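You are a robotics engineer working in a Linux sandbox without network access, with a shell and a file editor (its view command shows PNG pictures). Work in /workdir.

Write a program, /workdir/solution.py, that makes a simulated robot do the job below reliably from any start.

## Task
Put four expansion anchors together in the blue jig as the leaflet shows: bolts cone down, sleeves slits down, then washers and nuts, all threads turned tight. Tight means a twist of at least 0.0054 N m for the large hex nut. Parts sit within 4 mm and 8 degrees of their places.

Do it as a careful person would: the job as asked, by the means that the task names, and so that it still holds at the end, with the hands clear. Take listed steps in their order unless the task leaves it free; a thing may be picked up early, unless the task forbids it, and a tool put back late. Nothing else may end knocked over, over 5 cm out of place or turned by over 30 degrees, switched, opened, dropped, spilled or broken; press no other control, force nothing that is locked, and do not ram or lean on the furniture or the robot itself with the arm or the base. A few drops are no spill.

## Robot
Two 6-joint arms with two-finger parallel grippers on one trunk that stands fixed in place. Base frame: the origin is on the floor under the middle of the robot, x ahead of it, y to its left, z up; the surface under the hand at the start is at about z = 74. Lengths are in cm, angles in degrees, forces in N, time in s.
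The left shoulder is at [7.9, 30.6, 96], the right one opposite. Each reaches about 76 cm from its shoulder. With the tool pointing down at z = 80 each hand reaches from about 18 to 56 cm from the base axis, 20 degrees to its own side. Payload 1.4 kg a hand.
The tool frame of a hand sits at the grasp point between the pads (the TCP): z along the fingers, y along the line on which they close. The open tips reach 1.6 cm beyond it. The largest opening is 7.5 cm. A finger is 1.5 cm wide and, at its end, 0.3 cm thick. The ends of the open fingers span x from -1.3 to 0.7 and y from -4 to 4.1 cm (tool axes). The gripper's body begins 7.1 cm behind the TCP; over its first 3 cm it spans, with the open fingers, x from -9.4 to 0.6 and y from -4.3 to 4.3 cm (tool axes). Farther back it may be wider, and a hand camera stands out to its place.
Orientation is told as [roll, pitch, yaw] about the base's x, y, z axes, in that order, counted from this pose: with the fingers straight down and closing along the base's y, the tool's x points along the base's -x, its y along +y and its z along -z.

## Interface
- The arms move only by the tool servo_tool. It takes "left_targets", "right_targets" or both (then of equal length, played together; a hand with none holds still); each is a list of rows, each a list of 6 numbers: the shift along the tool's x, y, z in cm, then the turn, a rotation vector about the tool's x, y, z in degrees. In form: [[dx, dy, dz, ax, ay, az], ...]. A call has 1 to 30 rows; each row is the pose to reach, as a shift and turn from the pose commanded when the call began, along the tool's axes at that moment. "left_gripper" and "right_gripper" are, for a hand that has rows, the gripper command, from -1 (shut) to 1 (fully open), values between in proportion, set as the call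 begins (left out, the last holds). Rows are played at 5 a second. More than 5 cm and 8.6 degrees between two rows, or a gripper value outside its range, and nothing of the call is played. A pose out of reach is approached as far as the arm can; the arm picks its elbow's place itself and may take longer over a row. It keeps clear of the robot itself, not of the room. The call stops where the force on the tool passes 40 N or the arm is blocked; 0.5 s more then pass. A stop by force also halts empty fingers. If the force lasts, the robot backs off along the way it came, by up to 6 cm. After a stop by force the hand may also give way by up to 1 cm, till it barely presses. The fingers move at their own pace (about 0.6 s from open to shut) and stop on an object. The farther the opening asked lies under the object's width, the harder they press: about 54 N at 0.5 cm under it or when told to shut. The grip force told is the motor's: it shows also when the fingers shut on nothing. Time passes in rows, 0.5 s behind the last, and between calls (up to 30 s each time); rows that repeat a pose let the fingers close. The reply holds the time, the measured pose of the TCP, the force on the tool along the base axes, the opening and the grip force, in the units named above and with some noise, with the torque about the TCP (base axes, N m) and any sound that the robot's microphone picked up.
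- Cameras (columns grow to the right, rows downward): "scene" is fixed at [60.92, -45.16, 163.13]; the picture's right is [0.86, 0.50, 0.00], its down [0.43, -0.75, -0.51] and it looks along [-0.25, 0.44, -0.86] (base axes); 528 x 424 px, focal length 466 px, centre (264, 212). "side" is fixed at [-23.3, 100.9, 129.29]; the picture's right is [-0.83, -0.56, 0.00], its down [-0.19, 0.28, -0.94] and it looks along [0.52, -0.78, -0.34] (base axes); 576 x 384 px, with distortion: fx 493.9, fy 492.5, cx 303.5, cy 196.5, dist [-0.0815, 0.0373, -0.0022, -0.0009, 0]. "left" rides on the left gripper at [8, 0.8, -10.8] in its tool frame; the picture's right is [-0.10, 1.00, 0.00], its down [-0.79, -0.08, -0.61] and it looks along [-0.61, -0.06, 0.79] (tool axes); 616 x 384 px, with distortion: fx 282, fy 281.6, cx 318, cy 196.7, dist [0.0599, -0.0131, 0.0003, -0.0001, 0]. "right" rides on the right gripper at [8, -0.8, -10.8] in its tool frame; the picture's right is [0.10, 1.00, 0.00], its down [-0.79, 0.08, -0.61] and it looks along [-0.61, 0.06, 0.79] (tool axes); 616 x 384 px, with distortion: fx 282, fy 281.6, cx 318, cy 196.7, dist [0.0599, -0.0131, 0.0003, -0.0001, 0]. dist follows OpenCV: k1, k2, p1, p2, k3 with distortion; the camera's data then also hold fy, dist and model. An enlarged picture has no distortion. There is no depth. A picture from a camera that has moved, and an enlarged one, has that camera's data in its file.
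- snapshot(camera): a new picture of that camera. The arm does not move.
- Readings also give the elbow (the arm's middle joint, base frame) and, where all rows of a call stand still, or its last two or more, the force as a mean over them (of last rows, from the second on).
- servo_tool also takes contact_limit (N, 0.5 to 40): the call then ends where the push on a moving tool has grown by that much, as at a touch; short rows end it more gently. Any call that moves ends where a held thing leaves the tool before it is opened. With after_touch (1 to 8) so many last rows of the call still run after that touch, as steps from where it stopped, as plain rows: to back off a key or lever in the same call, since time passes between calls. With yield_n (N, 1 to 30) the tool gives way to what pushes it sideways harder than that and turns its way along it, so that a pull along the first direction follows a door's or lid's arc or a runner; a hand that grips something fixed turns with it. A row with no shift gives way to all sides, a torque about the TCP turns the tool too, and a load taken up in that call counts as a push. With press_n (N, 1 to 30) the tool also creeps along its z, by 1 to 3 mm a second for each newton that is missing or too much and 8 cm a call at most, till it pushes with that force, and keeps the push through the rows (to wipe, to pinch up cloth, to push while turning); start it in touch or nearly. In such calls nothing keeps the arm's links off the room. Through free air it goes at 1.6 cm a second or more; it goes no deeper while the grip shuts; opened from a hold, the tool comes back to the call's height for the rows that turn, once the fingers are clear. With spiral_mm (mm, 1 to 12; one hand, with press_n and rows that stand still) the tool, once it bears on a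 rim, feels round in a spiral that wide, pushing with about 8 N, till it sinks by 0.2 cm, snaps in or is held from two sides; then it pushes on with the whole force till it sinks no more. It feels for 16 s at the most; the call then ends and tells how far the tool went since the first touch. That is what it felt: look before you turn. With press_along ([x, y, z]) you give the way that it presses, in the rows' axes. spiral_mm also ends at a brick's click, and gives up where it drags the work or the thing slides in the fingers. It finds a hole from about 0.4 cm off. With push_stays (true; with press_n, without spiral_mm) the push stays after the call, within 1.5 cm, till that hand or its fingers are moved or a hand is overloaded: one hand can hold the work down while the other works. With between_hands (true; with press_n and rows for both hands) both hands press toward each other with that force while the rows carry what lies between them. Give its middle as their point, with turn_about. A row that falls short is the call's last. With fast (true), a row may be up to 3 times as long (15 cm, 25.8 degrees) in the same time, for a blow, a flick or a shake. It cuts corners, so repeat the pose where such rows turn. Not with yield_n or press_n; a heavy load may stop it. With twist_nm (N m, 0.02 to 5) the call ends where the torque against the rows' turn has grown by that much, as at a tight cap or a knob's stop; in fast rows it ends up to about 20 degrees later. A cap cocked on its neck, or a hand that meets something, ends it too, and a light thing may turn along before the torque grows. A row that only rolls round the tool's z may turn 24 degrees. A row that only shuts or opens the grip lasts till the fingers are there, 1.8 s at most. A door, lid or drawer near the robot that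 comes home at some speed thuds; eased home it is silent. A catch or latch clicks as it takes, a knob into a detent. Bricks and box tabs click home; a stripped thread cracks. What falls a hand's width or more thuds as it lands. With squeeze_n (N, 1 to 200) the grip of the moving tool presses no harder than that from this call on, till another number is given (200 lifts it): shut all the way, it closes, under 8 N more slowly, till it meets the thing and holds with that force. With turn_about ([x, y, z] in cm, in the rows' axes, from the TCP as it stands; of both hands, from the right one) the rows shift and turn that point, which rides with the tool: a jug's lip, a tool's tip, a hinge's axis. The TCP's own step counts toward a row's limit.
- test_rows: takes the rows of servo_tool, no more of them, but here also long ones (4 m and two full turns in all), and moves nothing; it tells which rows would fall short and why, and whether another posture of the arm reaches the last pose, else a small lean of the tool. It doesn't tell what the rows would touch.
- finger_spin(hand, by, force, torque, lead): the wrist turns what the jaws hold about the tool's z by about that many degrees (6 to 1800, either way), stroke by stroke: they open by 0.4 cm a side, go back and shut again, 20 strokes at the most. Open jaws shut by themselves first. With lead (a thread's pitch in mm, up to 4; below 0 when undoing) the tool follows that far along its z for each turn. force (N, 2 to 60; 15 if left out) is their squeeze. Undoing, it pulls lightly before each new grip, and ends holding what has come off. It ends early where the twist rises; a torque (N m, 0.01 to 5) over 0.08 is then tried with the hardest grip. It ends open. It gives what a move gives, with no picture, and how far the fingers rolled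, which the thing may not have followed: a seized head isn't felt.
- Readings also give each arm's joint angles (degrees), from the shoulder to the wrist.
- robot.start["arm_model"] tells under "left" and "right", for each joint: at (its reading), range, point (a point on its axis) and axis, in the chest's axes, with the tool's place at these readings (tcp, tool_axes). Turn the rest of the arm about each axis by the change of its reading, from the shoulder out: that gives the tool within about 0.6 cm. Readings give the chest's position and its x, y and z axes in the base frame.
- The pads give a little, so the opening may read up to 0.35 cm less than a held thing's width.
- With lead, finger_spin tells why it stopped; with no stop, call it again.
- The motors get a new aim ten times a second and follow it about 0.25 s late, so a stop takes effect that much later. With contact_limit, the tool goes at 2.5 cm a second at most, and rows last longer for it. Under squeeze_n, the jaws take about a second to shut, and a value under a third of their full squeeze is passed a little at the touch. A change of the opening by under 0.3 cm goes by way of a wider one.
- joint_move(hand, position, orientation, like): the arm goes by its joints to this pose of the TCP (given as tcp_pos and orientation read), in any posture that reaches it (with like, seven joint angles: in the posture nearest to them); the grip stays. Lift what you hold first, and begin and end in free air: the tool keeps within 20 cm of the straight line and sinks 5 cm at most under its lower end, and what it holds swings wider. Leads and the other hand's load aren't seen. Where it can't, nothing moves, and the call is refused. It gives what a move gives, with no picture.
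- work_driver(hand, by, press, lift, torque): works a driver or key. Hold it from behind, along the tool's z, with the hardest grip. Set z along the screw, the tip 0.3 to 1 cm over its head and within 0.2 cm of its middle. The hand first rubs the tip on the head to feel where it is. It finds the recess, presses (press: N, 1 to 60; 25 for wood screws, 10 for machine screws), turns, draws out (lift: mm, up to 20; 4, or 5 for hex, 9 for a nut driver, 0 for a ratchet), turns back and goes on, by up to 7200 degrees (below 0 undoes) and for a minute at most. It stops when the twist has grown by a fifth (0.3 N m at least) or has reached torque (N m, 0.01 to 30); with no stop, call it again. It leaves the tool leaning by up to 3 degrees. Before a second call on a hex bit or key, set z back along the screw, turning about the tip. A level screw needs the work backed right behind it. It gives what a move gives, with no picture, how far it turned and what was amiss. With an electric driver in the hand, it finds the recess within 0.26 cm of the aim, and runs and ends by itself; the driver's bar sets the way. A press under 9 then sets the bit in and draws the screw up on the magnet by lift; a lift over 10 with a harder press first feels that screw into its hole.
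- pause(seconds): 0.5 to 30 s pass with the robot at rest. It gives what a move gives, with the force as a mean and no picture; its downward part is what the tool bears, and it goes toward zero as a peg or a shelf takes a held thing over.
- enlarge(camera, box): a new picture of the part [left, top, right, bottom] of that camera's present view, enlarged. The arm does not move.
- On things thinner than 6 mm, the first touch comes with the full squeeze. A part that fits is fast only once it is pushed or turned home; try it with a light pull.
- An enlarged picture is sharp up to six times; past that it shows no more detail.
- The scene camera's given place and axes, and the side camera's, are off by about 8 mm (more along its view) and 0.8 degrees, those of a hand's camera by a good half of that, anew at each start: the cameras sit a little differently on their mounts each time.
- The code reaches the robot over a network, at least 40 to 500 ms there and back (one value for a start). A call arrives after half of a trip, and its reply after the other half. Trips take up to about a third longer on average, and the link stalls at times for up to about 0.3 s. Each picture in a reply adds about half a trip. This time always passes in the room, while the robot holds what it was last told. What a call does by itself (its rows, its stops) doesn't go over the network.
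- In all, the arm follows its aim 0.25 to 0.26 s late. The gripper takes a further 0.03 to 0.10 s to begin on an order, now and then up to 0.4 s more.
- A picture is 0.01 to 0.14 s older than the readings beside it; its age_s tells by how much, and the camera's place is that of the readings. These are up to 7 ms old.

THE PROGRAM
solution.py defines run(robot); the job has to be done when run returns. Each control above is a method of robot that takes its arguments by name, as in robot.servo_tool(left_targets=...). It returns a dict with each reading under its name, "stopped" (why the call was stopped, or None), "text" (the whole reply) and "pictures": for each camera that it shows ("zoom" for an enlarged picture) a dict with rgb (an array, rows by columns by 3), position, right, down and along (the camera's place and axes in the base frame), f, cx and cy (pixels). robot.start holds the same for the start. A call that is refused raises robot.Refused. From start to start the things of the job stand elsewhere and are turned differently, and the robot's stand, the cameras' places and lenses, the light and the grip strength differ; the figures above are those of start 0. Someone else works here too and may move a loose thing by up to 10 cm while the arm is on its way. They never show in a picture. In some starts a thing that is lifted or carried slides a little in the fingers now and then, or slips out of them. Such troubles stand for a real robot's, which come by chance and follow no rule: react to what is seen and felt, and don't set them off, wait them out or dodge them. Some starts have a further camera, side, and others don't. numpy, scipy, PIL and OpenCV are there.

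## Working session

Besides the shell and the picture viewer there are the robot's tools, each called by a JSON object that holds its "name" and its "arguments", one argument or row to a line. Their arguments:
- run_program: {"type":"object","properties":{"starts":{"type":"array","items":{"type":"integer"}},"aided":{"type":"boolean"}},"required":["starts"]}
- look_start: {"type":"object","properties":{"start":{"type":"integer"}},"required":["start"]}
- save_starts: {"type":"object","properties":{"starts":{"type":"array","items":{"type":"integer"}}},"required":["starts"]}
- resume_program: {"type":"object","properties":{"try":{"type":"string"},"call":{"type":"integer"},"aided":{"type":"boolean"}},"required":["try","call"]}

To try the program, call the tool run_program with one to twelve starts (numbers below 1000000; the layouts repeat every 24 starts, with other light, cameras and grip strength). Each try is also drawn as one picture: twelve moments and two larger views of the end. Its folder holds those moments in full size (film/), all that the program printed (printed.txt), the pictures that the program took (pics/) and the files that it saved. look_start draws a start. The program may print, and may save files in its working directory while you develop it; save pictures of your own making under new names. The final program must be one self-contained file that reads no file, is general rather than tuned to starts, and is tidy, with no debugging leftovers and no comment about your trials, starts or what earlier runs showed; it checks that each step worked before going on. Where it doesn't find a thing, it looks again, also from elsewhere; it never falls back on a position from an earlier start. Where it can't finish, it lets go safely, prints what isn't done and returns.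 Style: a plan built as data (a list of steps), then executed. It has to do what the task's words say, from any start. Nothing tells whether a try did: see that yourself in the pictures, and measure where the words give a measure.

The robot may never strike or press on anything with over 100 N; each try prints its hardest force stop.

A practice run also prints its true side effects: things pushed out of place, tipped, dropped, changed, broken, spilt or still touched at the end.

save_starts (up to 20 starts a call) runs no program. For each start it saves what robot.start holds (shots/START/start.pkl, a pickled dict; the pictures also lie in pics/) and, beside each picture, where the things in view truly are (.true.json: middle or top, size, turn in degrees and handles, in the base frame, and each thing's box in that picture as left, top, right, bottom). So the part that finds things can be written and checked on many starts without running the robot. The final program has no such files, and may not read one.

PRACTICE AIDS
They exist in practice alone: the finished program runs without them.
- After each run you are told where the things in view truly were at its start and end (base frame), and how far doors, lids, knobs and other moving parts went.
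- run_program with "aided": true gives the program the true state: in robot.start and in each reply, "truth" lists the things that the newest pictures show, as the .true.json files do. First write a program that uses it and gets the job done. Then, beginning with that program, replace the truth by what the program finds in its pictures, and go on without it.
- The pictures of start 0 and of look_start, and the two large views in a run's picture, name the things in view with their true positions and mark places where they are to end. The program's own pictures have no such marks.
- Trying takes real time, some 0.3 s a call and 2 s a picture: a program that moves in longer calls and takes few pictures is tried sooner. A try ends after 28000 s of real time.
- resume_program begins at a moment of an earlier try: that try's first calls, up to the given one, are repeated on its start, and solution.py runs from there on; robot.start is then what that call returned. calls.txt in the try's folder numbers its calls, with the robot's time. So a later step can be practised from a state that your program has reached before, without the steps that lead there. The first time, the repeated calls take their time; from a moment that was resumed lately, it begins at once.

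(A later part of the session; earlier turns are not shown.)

```bash
cd /workdir && ls && ls dev dev/src && wc -l dev/src/* && cat dev/build.sh && cat dev/src/a_geom.py dev/src/b_view.py
```

```text
__pycache__
dev
pics
runs
shots
solution.py
start0
dev:
base.py
build.sh
cal0.pkl
exp1.py
exp2.py
exp3.py
exp4.py
exp5.py
exp6.py
exp7.py
fing.py
fing2.py
lib.py
list.py
m.png
mont.py
scenes0.png
scenes1.png
show.py
src
t1.py
t10.py
t2.py
t3.py
t4.py
t5.py
t6.py
t7.py
t8.py
t9.py
v0.py

dev/src:
a_geom.py
b_view.py
c_shapes.py
d_arm.py
e_find.py
x_dev.py
  104 dev/src/a_geom.py
  203 dev/src/b_view.py
  108 dev/src/c_shapes.py
  276 dev/src/d_arm.py
   51 dev/src/e_find.py
   51 dev/src/x_dev.py
  793 total
#!/bin/bash
cd /workdir/dev; cat src/[a-w]_*.py src/x_dev.py $1 > ../solution.py; python3 -m py_compile ../solution.py
import copy
import itertools
import math

import cv2
import numpy as np
from scipy import ndimage as ndi
from scipy.optimize import least_squares
from scipy.spatial.transform import Rotation

# ---------------------------------------------------------------- sizes (cm)

TABLE = 74.0
JIG_LENGTH, JIG_WIDTH, JIG_HEIGHT = 26.0, 5.0, 3.4
JIG_TOP = TABLE + JIG_HEIGHT
HOLES = (-9.9, -3.3, 3.3, 9.9)
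NUT_FLATS, NUT_HEIGHT = 1.9, 1.0
TIP = 1.6                       # the finger tips lie this far beyond the TCP
FULL_GAP = 7.5
UNSEEN = 0.15                   # the match granted to an edge that is out of view

X, Y, Z = np.eye(3)
DOWN = np.diag([-1.0, 1.0, -1.0])


class Trouble(Exception):
    """A step did not work."""


# ------------------------------------------------------------------ geometry

def rot(v):
    """Rotation matrix of a rotation vector in degrees."""
    return cv2.Rodrigues(np.radians(np.asarray(v, float)))[0]


def unrot(R):
    return Rotation.from_matrix(R).as_rotvec(degrees=True)


def frame(R=None, p=(0, 0, 0)):
    T = np.eye(4)
    T[:3, 3] = p
    if R is not None:
        T[:3, :3] = R
    return T


def inv(T):
    return frame(T[:3, :3].T, -T[:3, :3].T @ T[:3, 3])


def apply(T, points):
    return np.asarray(points, float) @ T[:3, :3].T + T[:3, 3]


def shifted(T, d):
    return frame(T[:3, :3], T[:3, 3] + d)


def nudge(x):
    """Pose of six numbers: a rotation vector, then a shift."""
    return frame(rot(x[:3]), x[3:6])


def unnudge(T):
    return np.r_[unrot(T[:3, :3]), T[:3, 3]]


def norm(v):
    return float(np.linalg.norm(v))


def unit(v):
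    return v / np.linalg.norm(v, axis=-1, keepdims=True)


def bearing(v):
    return math.degrees(math.atan2(v[1], v[0]))


def level(degrees):
    """Horizontal unit vector with that bearing."""
    return rot(Z * degrees) @ X


def wrap(angle, period=360.0):
    return (angle + period / 2) % period - period / 2


def attitude(heading, lean=0.0):
    """Tool axes: the camera faces `heading`, the fingers lean that way from straight down."""
    return rot(Z * heading) @ rot(-Y * lean) @ DOWN


def between(A, B, share):
    turn = unrot(A[:3, :3].T @ B[:3, :3])
    return frame(A[:3, :3] @ rot(turn * share), A[:3, 3] + (B[:3, 3] - A[:3, 3]) * share)


def apart(A, B):
    """Distance and angle between two poses."""
    return norm(A[:3, 3] - B[:3, 3]), norm(unrot(A[:3, :3].T @ B[:3, :3]))



# ------------------------------------------------------------------ pictures

class View:
    """A picture without distortion, the pose of its camera, and a mask of what is hidden."""

    def __init__(self, picture):
        self.rgb = np.asarray(picture["rgb"])
        axes = np.array([picture["right"], picture["down"], picture["along"]], float).T
        self.pose = self.told = frame(Rotation.from_matrix(axes).as_matrix(), picture["position"])
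        self.focal = np.array([picture["f"], picture.get("fy", picture["f"])], float)
        self.centre = np.array([picture["cx"], picture["cy"]], float) - 0.5
        self.size = np.array(self.rgb.shape[1::-1])
        self.hidden = np.zeros(self.rgb.shape[:2], np.uint8)
        if np.any(picture.get("dist", 0)):
            K = np.vstack([np.c_[np.diag(self.focal), self.centre], Z])
            source, _ = cv2.initUndistortRectifyMap(K, np.array(picture["dist"], float), None, K,
                                                    self.size.tolist(), cv2.CV_32FC2)
            self.rgb = cv2.remap(self.rgb, source, None, cv2.INTER_CUBIC, borderMode=cv2.BORDER_REPLICATE)
            self.hidden[((source < 2) | (source > self.size - 3)).any(-1)] = 1
        self.image = cv2.GaussianBlur(self.rgb.astype(np.float32), (0, 0), 0.8)

    @property
    def eye(self):
        return self.pose[:3, 3]

    def project(self, points):
        local = apply(inv(self.pose), points)
        return local[..., :2] / np.maximum(local[..., 2:], 0.5) * self.focal + self.centre

    def ray(self, pixels):
        xy = (np.asarray(pixels, float) - self.centre) / self.focal
        return unit(np.concatenate([xy, np.ones_like(xy[..., :1])], -1)) @ self.pose[:3, :3].T

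    def on_level(self, pixels, z):
        ray = self.ray(pixels)
        return self.eye + ray * (z - self.eye[2]) / np.minimum(ray[..., 2:], -1e-3)

    def scale(self, point):
        """Pixels per cm at a point."""
        return self.focal[0] / max(apply(inv(self.pose), point)[2], 1.0)

    def sample(self, pixels, image=None):
        """Interpolated values at a two-dimensional array of pixels."""
        image = self.image if image is None else image
        return cv2.remap(image, pixels.astype(np.float32), None, cv2.INTER_LINEAR,
                         borderMode=cv2.BORDER_REPLICATE)

    def shows(self, pixels, margin=3):
        inside = ((pixels >= margin) & (pixels < self.size - margin)).all(-1)
        at = np.clip(pixels, 0, self.size - 1).astype(int)
        return inside & (self.hidden[at[..., 1], at[..., 0]] == 0)

    def hide(self, points, margin=0.0):
        """Masks the convex hull of some points, grown by a margin in cm."""
        hull = cv2.convexHull(np.clip(self.project(points), -9000, 9000).astype(np.int32))
        cv2.fillConvexPoly(self.hidden, hull, 1)
        grow = int(2 * margin * self.scale(np.mean(points, 0)))
        if grow:
            cv2.polylines(self.hidden, [hull], True, 1, grow)

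    def without(self, points, margin=0.0):
        """A copy of the picture with one more thing masked."""
        other = copy.copy(self)
        other.hidden = self.hidden.copy()
        other.hide(points, margin)
        return other

    def edge_maps(self, blur):
        """How much each pixel looks like an edge, for twelve directions of the edge's normal."""
        image = cv2.GaussianBlur(self.image, (0, 0), 0.5 * blur)
        dx, dy = (cv2.Sobel(image, cv2.CV_32F, *order) * math.sqrt(blur) / 8 for order in ((1, 0), (0, 1)))
        xx, xy, yy = (dx * dx).sum(-1), (dx * dy).sum(-1), (dy * dy).sum(-1)
        maps = []
        for angle in np.arange(12) * np.pi / 12:
            c, s = math.cos(angle), math.sin(angle)
            across = np.maximum(c * c * xx + 2 * c * s * xy + s * s * yy, 0)
            along, across = np.sqrt(np.maximum(xx + yy - across, 0)), np.sqrt(across)
            edge = np.maximum(across - 1.5 * along, 0) / (across + 5)
            edge[self.hidden > 0] = UNSEEN
            edge[[0, -1]] = edge[:, [0, -1]] = UNSEEN
            maps.append(cv2.GaussianBlur(edge, (0, 0), 0.5 * blur))
        return np.array(maps)


def segment(a, b, count):
    """Points on a straight edge, each with the edge's direction."""
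    a, b = np.array(a, float), np.array(b, float)
    share = (np.arange(count)[:, None] + 0.5) / count
    return np.hstack([a + (b - a) * share, np.tile(unit(b - a), (count, 1))])


def ring(radius, z, count, x=0.0):
    angle = np.arange(count) * 2 * np.pi / count
    c, s, o = np.cos(angle), np.sin(angle), np.zeros(count)
    return np.stack([x + radius * c, radius * s, z + o, -s, c, o], 1)


def outline(view, shape, T, everywhere=False):
    """The visible edge points of a shape at pose T: own coordinates, pixels and normals."""
    edges = shape(apply(inv(T), view.eye))
    points = edges[:, :3]
    pixels = view.project(apply(T, points))
    along = view.project(apply(T, points + 0.01 * edges[:, 3:])) - pixels
    normals = unit(along[:, ::-1] * [1, -1] + 1e-9)
    seen = view.shows(pixels) | everywhere
    return points[seen], pixels[seen], normals[seen]


def grid(step, *reaches):
    """Shifts at that spacing along some vectors, either way and as far as each is long."""
    shifts = np.zeros((1, 3))
    for reach in reaches:
        count = round(norm(reach) / step)
        shifts = (shifts[:, None] + np.linspace(-1, 1, 2 * count + 1)[:, None] * reach).reshape(-1, 3)
    return shifts


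def match(view, maps, shape, T, shifts):
    """How well a shape's outline lies on edges, for each shift of it from the pose T."""
    points, _, normals = outline(view, shape, T, everywhere=True)
    bins = np.round(np.arctan2(normals[:, 1], normals[:, 0]) / np.pi * 12).astype(np.int32) % 12
    local = apply(inv(view.pose) @ T, points).astype(np.float32).T
    moves = (shifts @ view.pose[:3, :3]).astype(np.float32).T[:, :, None]
    depth = np.maximum(local[2] + moves[2], 1.0)
    column, row = (np.clip((local[k] + moves[k]) / depth * float(view.focal[k]) + float(view.centre[k] + 0.5),
                           0, view.size[k] - 1).astype(np.int32) for k in (0, 1))
    return maps[bins, row, column].mean(1)


def search(view, shape, poses, step, *reaches):
    """The best match among some poses, each shifted over a grid: its score and pose."""
    maps = view.edge_maps(max(1.0, step * view.scale(poses[0][:3, 3])))
    shifts, best = grid(step, *reaches), (-1.0, None)
    for T in poses:
        scores = match(view, maps, shape, T, shifts)
        if scores.max() > best[0]:
            best = float(scores.max()), shifted(T, shifts[scores.argmax()])
    return best


def nearest_edges(view, pixels, normals, reach):
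    """Offset along each normal to the best colour edge, and that edge's strength."""
    steps = np.arange(-reach - 1, reach + 1.01, 0.5)
    colours = view.sample(pixels[:, None] + normals[:, None] * steps[:, None])
    slope = np.linalg.norm(colours[:, 2:] - colours[:, :-2], axis=-1)
    steps = steps[2:-2]
    before, here, after = slope[:, :-2], slope[:, 1:-1], slope[:, 2:]
    peak = (here >= before) & (here >= after)
    best = np.argmax(peak * np.sqrt(here) * (1 - 0.6 * (steps / reach) ** 2), 1)
    row = np.arange(len(pixels))
    a, b, c = before[row, best], here[row, best], after[row, best]
    fine = np.clip(0.5 * (a - c) / np.minimum(a - 2 * b + c, -1e-6), -0.5, 0.5)
    return steps[best] + 0.5 * fine, b * peak[row, best]


class Fit:
    """A shape laid onto the edges in pictures.

    `spread` is the doubt in the guess: three turns, then three shifts, in the shape's own
    axes, or a root of their covariance. `score` is the share of the outline that lies on an
    edge, `count` the number of outline points in view.
    """

    def __init__(self, views, shape, guess, spread, reaches=(5, 4, 3, 2, 2), start=None):
        views = views if isinstance(views, list) else [views]
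        root = np.diag(spread) if np.ndim(spread) == 1 else np.asarray(spread)
        self.pose, self.score, self.count = guess if start is None else start, 0.0, 0
        self.covariance = root @ root.T
        weights = np.linalg.pinv(root) @ unnudge(inv(guess) @ self.pose)
        self.pose = guess @ nudge(root @ weights)
        for reach in reaches:
            rows, misses, strengths = [], [], []
            for view in views:
                points, pixels, normals = outline(view, shape, self.pose)
                if len(points) < 4:
                    continue
                grain = max(1.0, view.scale(apply(self.pose, points.mean(0))) / 35)
                offsets, strength = nearest_edges(view, pixels, normals, reach * grain)
                moved = [view.project(apply(guess @ nudge(root @ (weights + 0.01 * e)), points))
                         for e in np.eye(len(weights))]
                rows.append(np.stack([((m - pixels) * normals).sum(1) for m in moved], 1) / 0.01 / grain)
                misses.append(offsets / grain)
                strengths.append(strength)
            if not rows:
                return
            J, miss, strength = np.vstack(rows), np.concatenate(misses), np.concatenate(strengths)
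            trust = np.clip((strength - 1.5) / 6, 0, 1)
            step = np.zeros(len(weights))
            for width in reach * np.array([1.0, 0.5, 0.3, 0.2, 0.2]):
                w = trust / (1 + ((miss - J @ step) / width) ** 2) ** 2
                normal = J.T @ (J * w[:, None]) + np.eye(len(weights))
                step = np.linalg.solve(normal, J.T @ (w * miss) - weights)
            weights = weights + step
            self.pose = guess @ nudge(root @ weights)
            self.covariance = root @ np.linalg.inv(normal) @ root.T
            self.score = float(np.mean((abs(miss - J @ step) < 0.9) & (strength > 3)))
            self.count = len(miss)

    @property
    def place(self):
        return self.pose[:3, 3]
```

```bash
cd /workdir && cat dev/src/c_shapes.py dev/src/d_arm.py
```

```text
# -------------------------------------------------------------------- shapes
# A shape maps the eye's place in its own axes to the edges that show from there.

def finger_shape(gap):
    def shape(eye):
        edges = []
        for side in (-1, 1):
            def at(x, out, z):
                return x, side * (gap / 2 + out), z
            edges += [segment(at(0.48, 0.08, 1.625), at(0.48, 0.16, 1.625), 3),
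                      segment(at(0.48, 0.35, 1.35), at(0.48, 0.783, -1.06), 20)[:-1],
                      segment(at(0.48, 0.783, -1.06), at(0.48, 2.047, -4.06), 20)[1:]]
            if side * eye[1] < gap / 2 - 0.3:
                edges += [segment(at(0.18, 0.006, TIP), at(-0.75, 0.006, TIP), 8)[:-1],
                          segment(at(-0.75, 0.006, TIP), at(-3.26, 0.082, -1.4), 20)[1:]]
        return np.vstack(edges)
    return shape


def gripper_hulls(gap):
    """Convex pieces of the gripper, in tool axes."""
    cuts = ((1.63, -0.75, 0.3), (-1.06, -3.0, 0.78), (-7.1, -8.0, 3.35))
    hulls = [list(itertools.product((-9.4, 0.7), (-7.5, 7.5), (-6.0, -9.0)))]
    for side in (-1, 1):
        for pair in (cuts[:2], cuts[1:]):
            hulls.append([(x, side * (gap / 2 + out), z) for z, far, thick in pair
                          for x in (0.48, far) for out in (0, thick)])
    return [np.array(hull) for hull in hulls]


def jig_shape(empty=range(4)):
    """The jig, from the middle of its top, with the holes that are empty."""
    a, b, h = JIG_LENGTH / 2, JIG_WIDTH / 2, -JIG_HEIGHT

    def shape(eye):
        edges = []
        for s in (-1, 1):
            edges += [segment((-a, s * b, 0), (a, s * b, 0), 60),
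                      segment((s * a, -b, 0), (s * a, b, 0), 16)]
            if s * eye[1] > b + 2:
                edges.append(segment((-a, s * b, h), (a, s * b, h), 30))
            if s * eye[0] > a + 2:
                edges.append(segment((s * a, -b, h), (s * a, b, h), 8))
            for t in (-1, 1):
                if (t * eye[0] > a) != (s * eye[1] > b):
                    edges.append(segment((t * a, s * b, 0), (t * a, s * b, h), 8))
        for k in empty:
            rim = ring(0.88, -0.2, 24, HOLES[k])
            sight = eye - rim[:, :3]
            outward = (rim[:, :3] - (HOLES[k], 0, -0.2)) / 0.88
            edges.append(rim[(sight * outward).sum(1) < 0.8 * sight[:, 2]])
        return np.vstack(edges)
    return shape



def lathe(profile, rings, density=6):
    """A turned part. `profile` is its closed section as (radius, height), counter-clockwise;
    `rings` are the corners of it that show as lines."""
    profile = np.array(profile, float)
    section = np.zeros((2400, 300), np.uint8)
    cv2.fillPoly(section, [np.round(profile * 200 + [0, 200]).astype(np.int32)], 1)
    section[:, 0] = section[:, 1]
    section = cv2.erode(section, np.ones((3, 3), np.uint8))
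    lines = np.vstack([ring(r, z, int(5 * density)) for r, z in rings])
    steps = np.geomspace(0.03, 10, 45)[:, None, None]

    def shape(eye):
        edges, away, side = [lines], math.hypot(*eye[:2]), math.atan2(eye[1], eye[0])
        for (r0, z0), (r1, z1) in zip(profile, profile[1:]):
            facing = (r0 + (r1 - r0) / max(z1 - z0, 1e-6) * (eye[2] - z0)) / away
            if z1 - z0 > 0.2 and abs(facing) < 1:
                for angle in (side - math.acos(facing), side + math.acos(facing)):
                    c, s = math.cos(angle), math.sin(angle)
                    seen = (z1 - z0) * away / norm(eye - (0, 0, z0))
                    edges.append(segment((r0 * c, r0 * s, z0), (r1 * c, r1 * s, z1),
                                         math.ceil(density * seen)))
        edges = np.vstack(edges)
        way = edges[:, :3] + steps * unit(eye - edges[:, :3])
        rows = np.clip(way[..., 2] * 200 + 200.5, 0, 2399).astype(int)
        columns = np.clip(np.hypot(way[..., 0], way[..., 1]) * 200 + 0.5, 0, 299).astype(int)
        return edges[~section[rows, columns].any(0)]
    return shape


BOLT = lathe([(0, 0), (0.78, 0), (0.78, 0.12), (0.545, 2.0), (0.545, 5.45), (0.575, 5.46), (0.58, 8.6),
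              (0.6, 8.7), (0.45, 9), (0, 9)], [(0.78, 0), (0.575, 5.46), (0.45, 9)])
SLEEVE = lathe([(0.65, 0), (0.8, 0), (0.8, 6.6), (0.65, 6.6)], [(0.8, 0), (0.8, 6.6), (0.65, 6.6)])
WASHER = lathe([(0.65, 0), (1.2, 0), (1.2, 0.25), (0.65, 0.25)], [(1.2, 0), (1.2, 0.25), (0.65, 0.25)])


def nut_shape(eye):
    """The nut, from the middle of its underside, with two flats facing along y."""
    turns = np.arange(6) * 60.0
    corners = np.array([level(turn) for turn in turns]) * NUT_FLATS / math.sqrt(3)
    faces = [eye @ level(turn + 30) > NUT_FLATS / 2 for turn in turns]
    top = Z * NUT_HEIGHT
    edges = [ring(0.91, NUT_HEIGHT, 30), ring(0.645, NUT_HEIGHT, 18), ring(0.525, NUT_HEIGHT - 0.08, 18)]
    for k in range(6):
        a, b = corners[k], corners[(k + 1) % 6]
        for corner in (a, b):
            edges.append(segment(corner + top - 0.1 * Z, (a + b) / 2 + top - 0.01 * Z, 4))
            if faces[k]:
                edges.append(segment(corner + 0.1 * Z, (a + b) / 2 + 0.01 * Z, 3))
        if faces[k] != faces[k - 1]:
            edges.append(segment(a + 0.1 * Z, a + top - 0.1 * Z, 3))
    return np.vstack(edges)

# ---------------------------------------------------------------------- arms

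JOINTS = [0, 1, 3, 4, 5, 6]
MOUNTS = {"left": nudge(np.array([-28.42, -31.36, 91.76, 7.984, 0.784, -10.70])),
          "right": nudge(np.array([-30.555, -27.713, 81.09, 7.984, -0.79, -10.737]))}
# Doubt in an arm's model: joint zeros, joint sag, the stand's turn and shift, the camera's turn
# about the finger tips.
ARM_DOUBT = np.array([2.5] * 6 + [0.3, 0.3, 0.6] + [0.4, 0.4, 0.1, 0.3, 0.3, 0.3] + [0.25] * 3)


def angle_about(axis, a, b):
    a, b = a - axis * (a @ axis), b - axis * (b @ axis)
    return math.degrees(math.atan2(np.cross(a, b) @ axis, a @ b))


class Arm:
    """One arm. All poses are true ones: the readings, corrected by what the camera has shown."""

    def __init__(self, robot, side):
        self.robot, self.side = robot, side
        self.sign = 1 if side == "left" else -1
        model = robot.start["arm_model"][side]
        chest = np.array(robot.start["chest position"])
        self.at = np.array(model["at"])[JOINTS]
        self.range = np.array(model["range"])[JOINTS]
        self.axes = unit(np.array(model["axis"])[JOINTS])
        self.points = np.array(model["point"])[JOINTS] + chest
        self.home = frame(Rotation.from_matrix(np.array(model["tool_axes"]).T).as_matrix(),
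                          model["tcp"] + chest)
        self.wrist = self.points[5] + self.axes[5] * ((self.points[4] - self.points[5]) @ self.axes[5])
        self.errors = np.zeros(len(ARM_DOUBT))
        self.mount = MOUNTS[side]
        self.sightings = []
        self.take(robot.start)
        self.aim, self.lag = self.told, np.zeros(3)

    # -- readings

    def take(self, reply):
        def get(name):
            return np.array(reply[f"{self.side}_{name}"], float)
        turn = Rotation.from_euler("xyz", get("orientation"), degrees=True).as_matrix()
        self.told = frame(turn @ DOWN, get("tcp_pos"))
        self.joints = get("joint angles")[JOINTS]
        self.gap = float(get("finger_gap"))
        self.force = get("ft_force")
        self.reply = reply

    @property
    def tool(self):
        return self.correction(self.joints) @ self.told

    @property
    def place(self):
        return self.tool[:3, 3]

    # -- kinematics

    def chain(self, joints):
        """The joints' axes and points, and the tool's pose."""
        T, axes, points = np.eye(4), [], []
        for axis, point, angle in zip(self.axes, self.points, joints - self.at):
            axes.append(T[:3, :3] @ axis)
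            points.append(apply(T, point))
            R = rot(axis * angle)
            T = T @ frame(R, point - R @ point)
        return np.array(axes), np.array(points), T @ self.home

    def correction(self, joints, errors=None, chain=None):
        """What carries the tool from where it is read to where it is."""
        errors = self.errors if errors is None else errors
        axes, points, tool = chain or self.chain(joints)
        weights = ((points[2], 12.0), (points[3], 10.0), (apply(tool, (-4.4, 0, -12)), 12.0))
        offsets = errors[:6].copy()
        for k in range(3):
            load = sum(newton * np.cross(axes[k + 1], at - points[k + 1])[2] for at, newton in weights[k:])
            offsets[k + 1] -= errors[6 + k] * load / 100
        T = frame(p=points[0]) @ nudge(errors[9:15]) @ frame(p=-points[0])
        for axis, point, angle in zip(axes, points, offsets):
            R = rot(axis * angle)
            T = T @ frame(R, point - R @ point)
        return T

    def solve(self, T):
        """The joint angles of a pose as it is read, or None if it is too far."""
        a, p = self.axes, self.points
        motion = T @ inv(self.home)
        wrist = apply(motion, self.wrist)
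        swing = angle_about(a[0], self.wrist - p[0], wrist - p[0])
        back = rot(-a[0] * swing)
        wrist, R = p[0] + back @ (wrist - p[0]), back @ motion[:3, :3]
        side = math.degrees(math.asin(np.clip(R @ a[5] @ a[1], -1, 1)) - math.asin(a[5] @ a[1]))
        side *= np.sign(np.cross(a[4], a[5]) @ a[1])
        pitch = angle_about(a[1], rot(a[4] * side) @ a[5], R @ a[5])
        roll = angle_about(a[5], a[4], rot(-a[4] * side) @ rot(-a[1] * pitch) @ R @ a[4])
        span = wrist - rot(a[1] * pitch) @ (self.wrist - p[3]) - p[1]
        upper, fore = p[2] - p[1], p[3] - p[2]
        bend = (span @ span - upper @ upper - fore @ fore) / (2 * norm(upper) * norm(fore))
        if abs(bend) > 1:
            return None
        elbow = math.degrees(math.acos(bend)) - angle_about(a[1], upper, fore)
        shoulder = angle_about(a[1], upper + rot(a[1] * elbow) @ fore, span)
        return wrap(self.at + [swing, shoulder, elbow, pitch - shoulder - elbow, side, roll])

    def posture(self, T):
        """The joint readings and the read pose that put the tool at T, or None."""
        joints, told = self.solve(T), T
        for _ in range(3):
            if joints is None:
                return None
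            told = inv(self.correction(joints)) @ T
            joints = self.solve(told)
        return None if joints is None else (joints, told)

    def ease(self, T):
        """Degrees to spare in the joints at T; below zero where the arm should not go."""
        found = self.posture(T)
        if found is None:
            return -90.0
        joints = found[0]
        spare = min((joints - self.range[:, 0]).min(), (self.range[:, 1] - joints).min(), joints[2] - 30)
        corners = apply(T, [(9, 0, -11), (-9, 0, -9), (-4.4, 0, -17), (-4.4, 7, -9), (-4.4, -7, -9)])
        room = np.maximum(corners[:, 0] - 16, corners[:, 2] - 108).min()
        return min(spare, 5 * room + 5) if room > 0 else 5 * room

    # -- moving

    def play(self, poses, gap=None, **options):
        """Runs through true poses. Tells whether the last was reached without a stop."""
        aims = []
        for T in poses:
            found = self.posture(T)
            aims.append(shifted(found[1] if found else inv(self.correction(self.joints)) @ T, self.lag))
        rows, last = [], self.aim
        for aim in aims:
            far, turn = apart(last, aim)
            count = math.ceil(max(far / 4.8, turn / 8.4, 1e-6))
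            rows += [between(last, aim, (k + 1) / count) for k in range(count)]
            last = aim
        if gap is not None:
            options[f"{self.side}_gripper"] = float(np.clip(2 * gap / FULL_GAP - 1, -1, 1))
        size = math.ceil(len(rows) / math.ceil(len(rows) / 30))
        for first in range(0, len(rows), size):
            part = rows[first:first + size]
            steps = [np.roll(unnudge(inv(self.aim) @ T), 3).tolist() for T in part]
            reply = self.robot.servo_tool(**{f"{self.side}_targets": steps}, **options)
            self.take(reply)
            self.aim = part[-1]
            if reply["stopped"] or "out of reach" in reply["text"]:
                self.resume()
                return False
        return True

    def resume(self):
        """Takes up from where the arm stands, after a move that it has ended by itself."""
        self.aim, self.lag = self.told, np.zeros(3)

    def line(self, T, step=2.5, rest=1, **options):
        """Moves straight to T, at `step` cm a row."""
        start = self.correction(self.joints) @ shifted(self.aim, -self.lag)
        far, turn = apart(start, T)
        count = math.ceil(max(far / step, turn / 8, 1e-6))
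        return self.play([between(start, T, (k + 1) / count) for k in range(count)] + [T] * rest, **options)

    def swing(self, T, floor=0.0, **options):
        """Moves to T evenly in the joints, with the tool no lower than at either end."""
        found = self.posture(T)
        if found is None:
            raise Trouble(f"the {self.side} hand does not reach {np.round(T[:3, 3], 1)}")
        self.lag = np.zeros(3)
        floor = max(floor, min(self.place[2], T[2, 3]))
        fine = []
        for share in np.linspace(0, 1, 61):
            joints = self.joints + (found[0] - self.joints) * share
            chain = self.chain(joints)
            way = self.correction(joints, chain=chain) @ chain[2]
            raised = shifted(way, Z * max(0.0, floor - way[2, 3]))
            fine.append(raised if self.ease(raised) > 1 else way)
        poses = [fine[0]]
        for way, after in zip(fine[1:], fine[2:]):
            far, turn = apart(poses[-1], after)
            if far > 3.5 or turn > 8:
                poses.append(way)
        return self.play(poses[1:] + [T, T], **options)

    def settle(self, T, point=(0, 0, TIP), within=0.05, tries=6):
        """Brings a point of the tool to where it lies at T, against the joints' friction."""
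        for _ in range(tries):
            miss = apply(T, point) - apply(self.tool, point)
            if norm(miss * [1, 1, 0.6]) < within:
                break
            self.lag = np.clip(self.lag + 0.85 * miss, -1.0, 1.0)
            self.play([T])

    def grip(self, gap, **options):
        """Sets the fingers, with the arm holding still."""
        options[f"{self.side}_gripper"] = float(np.clip(2 * gap / FULL_GAP - 1, -1, 1))
        self.take(self.robot.servo_tool(**{f"{self.side}_targets": [[0.0] * 6] * 4}, **options))

    # -- looking

    def look(self, at=None, width=None):
        """A picture from the hand; with a place, an enlargement `width` cm high around it."""
        if at is None:
            view = self.lens = View(self.robot.snapshot(camera=self.side)["pictures"][self.side])
        else:
            lens, local = self.lens, apply(inv(self.tool @ self.mount), at)
            middle = local[:2] / local[2] * lens.focal + lens.centre
            half = np.clip(width / 2 * lens.focal[0] / local[2], 32, lens.size[1] / 2) * lens.size / lens.size[1]
            middle = np.clip(middle, half, lens.size - half)
            box = np.round(np.r_[middle - half, middle + half]).astype(int).tolist()
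            view = View(self.robot.enlarge(camera=self.side, box=box)["pictures"]["zoom"])
        view.joints, view.gap = self.joints, self.gap
        self.locate(view)
        for hull in gripper_hulls(self.gap):
            view.hide(apply(view.tool, hull), 0.06 if at is not None else 0.15)
        return view

    def locate(self, view):
        """Gives a picture the true poses of its camera and of the tool."""
        view.read = view.told @ inv(MOUNTS[self.side])
        view.tool = self.correction(view.joints) @ view.read
        view.pose = view.tool @ self.mount

    def find_fingers(self):
        """Measures how the camera sits on the hand, from the fingers' outline."""
        wide = self.look()
        views = [wide, self.look(apply(self.tool, (0, 0, 0.3)), 6.5)]
        for view in views:
            view.pose, view.hidden[:] = MOUNTS[self.side], 0
        shape = finger_shape(self.gap)
        start = search(wide, shape, [np.eye(4)], 0.12, 1.2 * X, 1.2 * Y, 1.2 * Z)[1]
        for some in (views[:1], views):
            fit = Fit(some, shape, np.eye(4), [0.2, 0.2, 0.2, 0.4, 0.4, 0.4], start=start)
            start = fit.pose
        self.seat = self.mount = inv(fit.pose) @ MOUNTS[self.side]
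        return fit.score

    def calibrate(self, landmarks):
        """Fits the arm's model to the sightings, and the landmarks' poses along with it.

        A sighting is a picture, a landmark's name and a fit of that landmark's shape.
        `landmarks` maps each name to its pose and the doubt in its turn and level shift.
        """
        names = sorted({name for _, name, _ in self.sightings if name in landmarks})
        jitter = np.diag(np.array([0.08, 0.08, 0.12, 0.05, 0.05, 0.03]) ** 2)
        terms = [(view.joints, self.chain(view.joints), view.read, name, seen,
                  np.linalg.inv(np.linalg.cholesky(covariance + jitter)))
                 for view, name, (seen, covariance) in self.sightings if name in names]
        count = len(ARM_DOUBT)

        def unpack(x):
            errors = x[:count] * ARM_DOUBT
            poses = {}
            for name, w in zip(names, x[count:].reshape(-1, 3)):
                T, turn, shift = landmarks[name]
                poses[name] = T @ nudge(np.array([0, 0, w[0] * turn, w[1] * shift, w[2] * shift, 0]))
            tips = frame(p=(0, 0, TIP))
            return errors, tips @ frame(rot(errors[15:])) @ inv(tips) @ self.seat, poses

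        def misses(x):
            errors, mount, poses = unpack(x)
            return np.concatenate([x] + [
                weigh @ unnudge(inv(self.correction(joints, errors, chain) @ read @ mount @ seen) @ poses[name])
                for joints, chain, read, name, seen, weigh in terms])

        start = np.r_[self.errors / ARM_DOUBT, np.zeros(3 * len(names))]
        result = least_squares(misses, start, loss="soft_l1", f_scale=2.0, ftol=1e-4)
        self.errors, self.mount, poses = unpack(result.x)
        self.misses = result.fun[len(start):].reshape(-1, 6)
        return poses

    def sight(self, view, name, fit):
        self.sightings.append((view, name, (inv(view.pose) @ fit.pose, fit.covariance)))
```

```bash
cd /workdir && cat dev/src/e_find.py dev/src/x_dev.py dev/lib.py dev/exp7.py dev/show.py
```

```text
# ------------------------------------------------------------------- finding

def camera_doubt(view, T, turn, shift):
    """The doubt in the camera's pose, as a doubt in the pose T of a thing that it sees."""
    R, lever = T[:3, :3].T, T[:3, 3] - view.eye
    swung = np.radians(turn) * np.cross(np.eye(3), lever).T
    return np.block([[R * turn, np.zeros((3, 3))], [R @ swung, R * shift]])


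def dark_holes(view):
    """Pixels of dark round spots in the jig's deep blue."""
    red, green, blue = np.moveaxis(view.image, -1, 0)
    body = (blue > 1.35 * red) & (blue > 1.2 * green) & (blue > 25)
    around = cv2.morphologyEx(blue, cv2.MORPH_CLOSE, np.ones((35, 35), np.uint8))
    labels, _ = ndi.label((blue < 0.55 * around) & (view.hidden == 0))
    spots = []
    for index, box in enumerate(ndi.find_objects(labels), 1):
        box = tuple(slice(max(s.start - 7, 0), s.stop + 7) for s in box)
        spot = labels[box] == index
        if not 20 < spot.sum() < 1200:
            continue
        rim = ndi.binary_dilation(spot, iterations=6) & ~ndi.binary_dilation(spot, iterations=2)
        if body[box][rim].mean() > 0.8:
            row, column = ndi.center_of_mass(spot)
            spots.append((column + box[1].start, row + box[0].start))
    return np.array(spots).reshape(-1, 2)


def spot_jig(view):
    """The empty jig, from a row of four holes anywhere in the picture, or None."""
    pixels = dark_holes(view)
    spots = view.on_level(pixels, JIG_TOP - 0.15)
    best = None
    for i, j in itertools.combinations(range(len(spots)), 2):
        if not 16.5 < norm(spots[j] - spots[i]) < 23.5:
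            continue
        thirds = [spots[i] + (spots[j] - spots[i]) * k / 3 for k in (1, 2)]
        inner = [int(np.argmin(np.linalg.norm(spots - p, axis=1))) for p in thirds]
        if max(norm(spots[k] - p) for k, p in zip(inner, thirds)) > 1.0:
            continue
        guess = frame(rot(Z * bearing(spots[j] - spots[i])), (spots[i] + spots[j]) / 2 + 0.15 * Z)
        root = np.hstack([camera_doubt(view, guess, 3.0, 0.6), np.diag([0, 0, 9, 3, 3, 0])[:, 2:5]])
        holes, seen = [(x, 0, -0.15) for x in HOLES], pixels[[i, *inner, j]]
        w = least_squares(lambda w: np.r_[w, 2 * (view.project(apply(guess @ nudge(root @ w), holes))
                                                  - seen).ravel()], np.zeros(9)).x
        fit = Fit(view, jig_shape(), guess @ nudge(root @ w), [3, 2, 2, 0.5, 0.5, 0.5])
        if fit.score > 0.55 and (best is None or fit.score > best.score):
            best = fit
    return best


import pickle, time
np.set_printoptions(suppress=True,precision=2,linewidth=170)
DEV=[]
def truth(robot,name):
    r=robot.start if not DEV else None
    return [t for t in TRUTH if name in t['name']]
def keep(tag,view,**kw):
    DEV.append(dict(tag=tag,view={k:v for k,v in view.__dict__.items() if k not in('image','hidden')},hidden=np.packbits(view.hidden),**kw))
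def dump(): pickle.dump(DEV,open('dev.pkl','wb'))
def say(arm,tag):
    extra=[l for l in arm.reply['text'].split('\n') if not l.startswith(('left_','right_','time','chest','left joints','right joints'))]
    print(f"{tag} t={arm.reply['time']:.0f} at",arm.place,'F',arm.force,'gap',arm.gap,arm.reply['stopped'] or '',' '.join(extra))
def viewpoint(at,heading,lean,dist,off=22):
    R=attitude(heading,lean); d=R@np.array([-math.sin(math.radians(off)),0,math.cos(math.radians(off))])
    return frame(R,np.asarray(at)-dist*d-R@[8,0,-10.7])
def cal(arm,jig,name,turn=10,shift=3):
    at=jig[:3,3]; h0=bearing(at-arm.points[0]); long=bearing(jig[:3,0]); across=h0+wrap(long+90-h0,180)
    cands=[(across,0,30),(across,0,23),(across+40,0,30),(across-40,0,30),(across,30,30),(across+40,25,32),(across-40,25,32),(across+180,0,28),(across+150,0,28),(across-150,0,28)]
    for h,l,d in cands:
        T=viewpoint(at,h,l,d)
        if arm.ease(T)<3: continue
        arm.swing(T); v=arm.look(); f=spot_jig(v); keep('cal',v,side=arm.side,name=name,seat=arm.seat)
        if f is None: print('no jig',h,l,d); continue
        if abs(wrap(bearing(f.pose[:3,0])-long))>90:
            f=Fit(v,jig_shape(),f.pose@frame(rot(Z*180)),[3,2,2,.5,.5,.5],(2,2))
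        arm.sight(v,name,f)
    return
class _Start:
    def __init__(s,st): s.start=st
def revive(robot,path):
    d=pickle.load(open(path,'rb')); arms=[]
    for side in('left','right'):
        a=Arm.__new__(Arm); a.__dict__.update(d[side]); a.robot=robot; a.sightings=[]; a.take(robot.start); a.lens=View.__new__(View); a.lens.__dict__.update(d['lens'+side]); arms.append(a)
    return arms+[d]
def stash(L,R,name='state.pkl',**kw):
    pickle.dump({a.side:{k:v for k,v in a.__dict__.items() if k not in('robot','reply','sightings','lens')} for a in(L,R)}|{'lens'+a.side:{k:getattr(a.lens,k) for k in('focal','centre','size')} for a in(L,R)}|kw,open(name,'wb'))
def tr(robot,name,cam='scene'):
    return [t for t in robot.snapshot(camera=cam)['truth'] if name in t['name']]
def facing(arm,at,dist,headings,leans,off=22):
    return max((viewpoint(at,h,l,dist,off) for h in headings for l in leans),key=arm.ease)
class Logged:
    def __init__(s,robot,n=0): s.r=robot; s.start=robot.start; s.Refused=robot.Refused; s.n=n
    def __getattr__(s,name):
        def call(**kw):
            r=getattr(s.r,name)(**kw); s.n+=1; s.last=r
            extra=[l for l in r['text'].split('\n') if not l.startswith(('left_','right_','time','chest','left joints','right joints')) and l.strip()]
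            if name not in('snapshot','enlarge') and (r.get('stopped') or extra): print(f'  [{s.n} {name}]',r.get('stopped') or '',' '.join(extra)[:300])
            return r
        return call
def short(ts): return [(t['centre'],t['yaw'],t['tilt']) for t in ts]
import glob as _g
for _f in sorted(_g.glob('/workdir/dev/src/[a-x]_*.py')): exec(compile(open(_f).read(),_f,'exec'))
class FakeRobot:
    def __init__(s,n=0): s.start=pickle.load(open(f'/workdir/shots/{n}/start.pkl','rb'))
def unkeep(d):
    v=View.__new__(View); v.__dict__.update(d['view']); v.image=cv2.GaussianBlur(v.rgb.astype(np.float32),(0,0),.8); h,w=v.rgb.shape[:2]; v.hidden=np.unpackbits(d['hidden'])[:h*w].reshape(h,w).copy(); return v
def draw(v,shape=None,T=None,im=None,col=(255,255,0)):
    im=v.rgb.copy() if im is None else im
    if shape is not None:
        for p in outline(v,shape,T)[1]: cv2.circle(im,tuple(np.round(p).astype(int)),0 if v.focal[0]<400 else 1,col,-1)
    return im
def sheet(ims,cols=3,tags=None,name='/workdir/dev/m.png',maxw=1900):
    h=max(i.shape[0] for i in ims); w=max(i.shape[1] for i in ims); rows=-(-len(ims)//cols); M=np.zeros((rows*h,cols*w,3),np.uint8)
    for k,i in enumerate(ims):
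        i=np.ascontiguousarray(i).copy()
        if tags: cv2.putText(i,str(tags[k]),(3,14),0,.5,(255,255,0),1,cv2.LINE_AA)
        M[k//cols*h:k//cols*h+i.shape[0],k%cols*w:k%cols*w+i.shape[1]]=i
    if M.shape[1]>maxw: M=cv2.resize(M,None,fx=maxw/M.shape[1],fy=maxw/M.shape[1],interpolation=cv2.INTER_AREA)
    cv2.imwrite(name,M[...,::-1])
def unwrap(v,T,z0,z1,w=1.5,s=100,grid=.2):
    e=apply(inv(T),v.eye); t=unit(np.array([-e[1],e[0],0]))
    r,z=np.meshgrid(np.arange(-w*s,w*s+1)/s,np.arange(z1*s,z0*s,-1)/s)
    im=v.sample(v.project(apply(T,r[...,None]*t+z[...,None]*Z)),v.rgb.astype(np.float32)).clip(0,255).astype(np.uint8)
    for zz in np.arange(np.ceil(z0*2)/2,z1,.5):
        y=int(round((z1-zz)*s)); cv2.putText(im,f'{zz:.1f}',(0,y+4),0,.35,(255,255,0))
        for rr in np.arange(-int(w/grid),int(w/grid)+1)*grid: cv2.circle(im,(int(round((rr+w)*s)),y),1 if abs(rr)<.01 else 0,(255,0,0),-1)
    return im
def load(n): return pickle.load(open(_g.glob(f'/workdir/runs/{n:03d}_*/dev.pkl')[0],'rb'))
def over(v,shape,T,half=1.6,size=500):
    pts,P,_=outline(v,shape,T); c=(P.min(0)+P.max(0))/2; h=max(half*v.scale(T[:3,3]),(P.max(0)-P.min(0)).max()*.55); k=size/(2*h)
    M=np.array([[k,0,size/2-k*c[0]],[0,k,size/2-k*c[1]]]); im=cv2.warpAffine(v.rgb,M,(size,size),flags=cv2.INTER_CUBIC)
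    for p in (P-c)*k+size/2: cv2.circle(im,tuple(np.round(p).astype(int)),1,(255,0,0),-1)
    return im
def misfit(v,shape,T):
    pts,P,N=outline(v,shape,T); o,s=nearest_edges(v,P,N,4); return np.mean(np.where(s>2,np.minimum(abs(o),2),2))
def tune(make,p0,items,spread,step=.02):
    p=np.array(p0,float); Ts=[T for v,T in items]
    def cost(p):
        sh=make(*p); fs=[Fit(v,sh,T,spread,(2,2)) for (v,_),T in zip(items,Ts)]
        return np.mean([misfit(v,sh,f.pose) for (v,_),f in zip(items,fs)]),[f.pose for f in fs]
    c,Ts=cost(p)
    for st in(step,step,step/2,step/2,step/4):
        for k in range(len(p)):
            for d in(st,-st):
                while True:
                    q=p.copy(); q[k]+=d; c2,T2=cost(q)
                    if c2<c-1e-3: p,c,Ts=q,c2,T2
                    else: break
    return p,c,Ts
def jig_views(arm,jig,name,wanted,shape):
    at=jig[:3,3]; h0=bearing(at-arm.points[0]); far=norm((at-arm.points[0])[:2]); n=0
    for dh,l in[(0,0),(60,0),(-60,0),(0,35),(100,10),(-100,10),(50,35),(-50,35),(25,50),(-25,15),(25,15),(-25,50),(0,55)]:
        for d in(28,36,44):
            T=viewpoint(at,h0+dh,l,d)
            if arm.ease(T)>4 and T[2,3]>86 and T[0,3]<52: break
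        else: continue
        arm.swing(T); v=arm.look(); f=spot_jig(v); keep('cal',v,side=arm.side)
        if f is None: print('no jig',dh,l,d); continue
        if abs(wrap(bearing(f.pose[:3,0])-bearing(jig[:3,0])))>90:
            f=Fit(v,jig_shape(),f.pose@frame(rot(Z*180)),[3,2,2,.5,.5,.5],(2,2))
        arm.sight(v,name,f); n+=1
        if n>=wanted: break
    return n
def run(robot):
    t0=time.time(); robot=Logged(robot)
    L,R=Arm(robot,'left'),Arm(robot,'right')
    try:
        for a in(L,R): print('fingers',round(a.find_fingers(),2),unnudge(inv(MOUNTS[a.side])@a.mount))
        R.swing(frame(attitude(-20),(28,-36,98)))
        jig=None
        for x,y,l in[(38,20,0),(38,42,0),(54,42,10),(54,12,10)]:
            L.swing(viewpoint((x,y,74),0,l,35)); v=L.look(); keep('survey',v,side='left')
            f=spot_jig(v); print('spot',f and round(f.score,2))
            if f and jig is None: jig=frame(rot(Z*bearing(f.pose[:3,0])),(*f.place[:2],JIG_TOP))
        print(jig_views(L,jig,'jig',6,None))
        jig=L.calibrate({'jig':(jig,10,3)})['jig']; print(L.errors,unnudge(jig),abs(L.misses).max(0))
        L.swing(frame(attitude(20),(28,40,98)))
        print(jig_views(R,jig,'jig',4,None))
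        R.calibrate({'jig':(jig,.2,.1)}); print(R.errors,abs(R.misses).max(0))
        for x,y,l in[(36,0,0),(56,-5,10),(56,-25,10),(36,-25,0)]:
            R.swing(viewpoint((x,y,74),0,l,35)); keep('survey',R.look(),side='right')
        for d in DEV:
            a=L if d['side']=='left' else R; v=View.__new__(View); v.__dict__=d['view']; a.locate(v)
        DEV[0]['jig']=jig; print('real',time.time()-t0,time.process_time())
    finally: dump()
import sys
exec(open('/workdir/dev/lib.py').read())
D=pickle.load(open(glob_:=_g.glob(f'/workdir/runs/{int(sys.argv[1]):03d}_*/dev.pkl')[0],'rb'))
a,b=(int(sys.argv[2]),int(sys.argv[3])) if len(sys.argv)>3 else (0,99)
ds=list(enumerate(D))[a:b]
if len(sys.argv)>4: ds=[(i,d) for i,d in ds if any(d['tag']==t for t in sys.argv[4].split(','))]
sheet([d['view']['rgb'] for i,d in ds],3 if len(ds)<10 else 4,[f"{i} {d['tag']}" for i,d in ds],maxw=1600)
```

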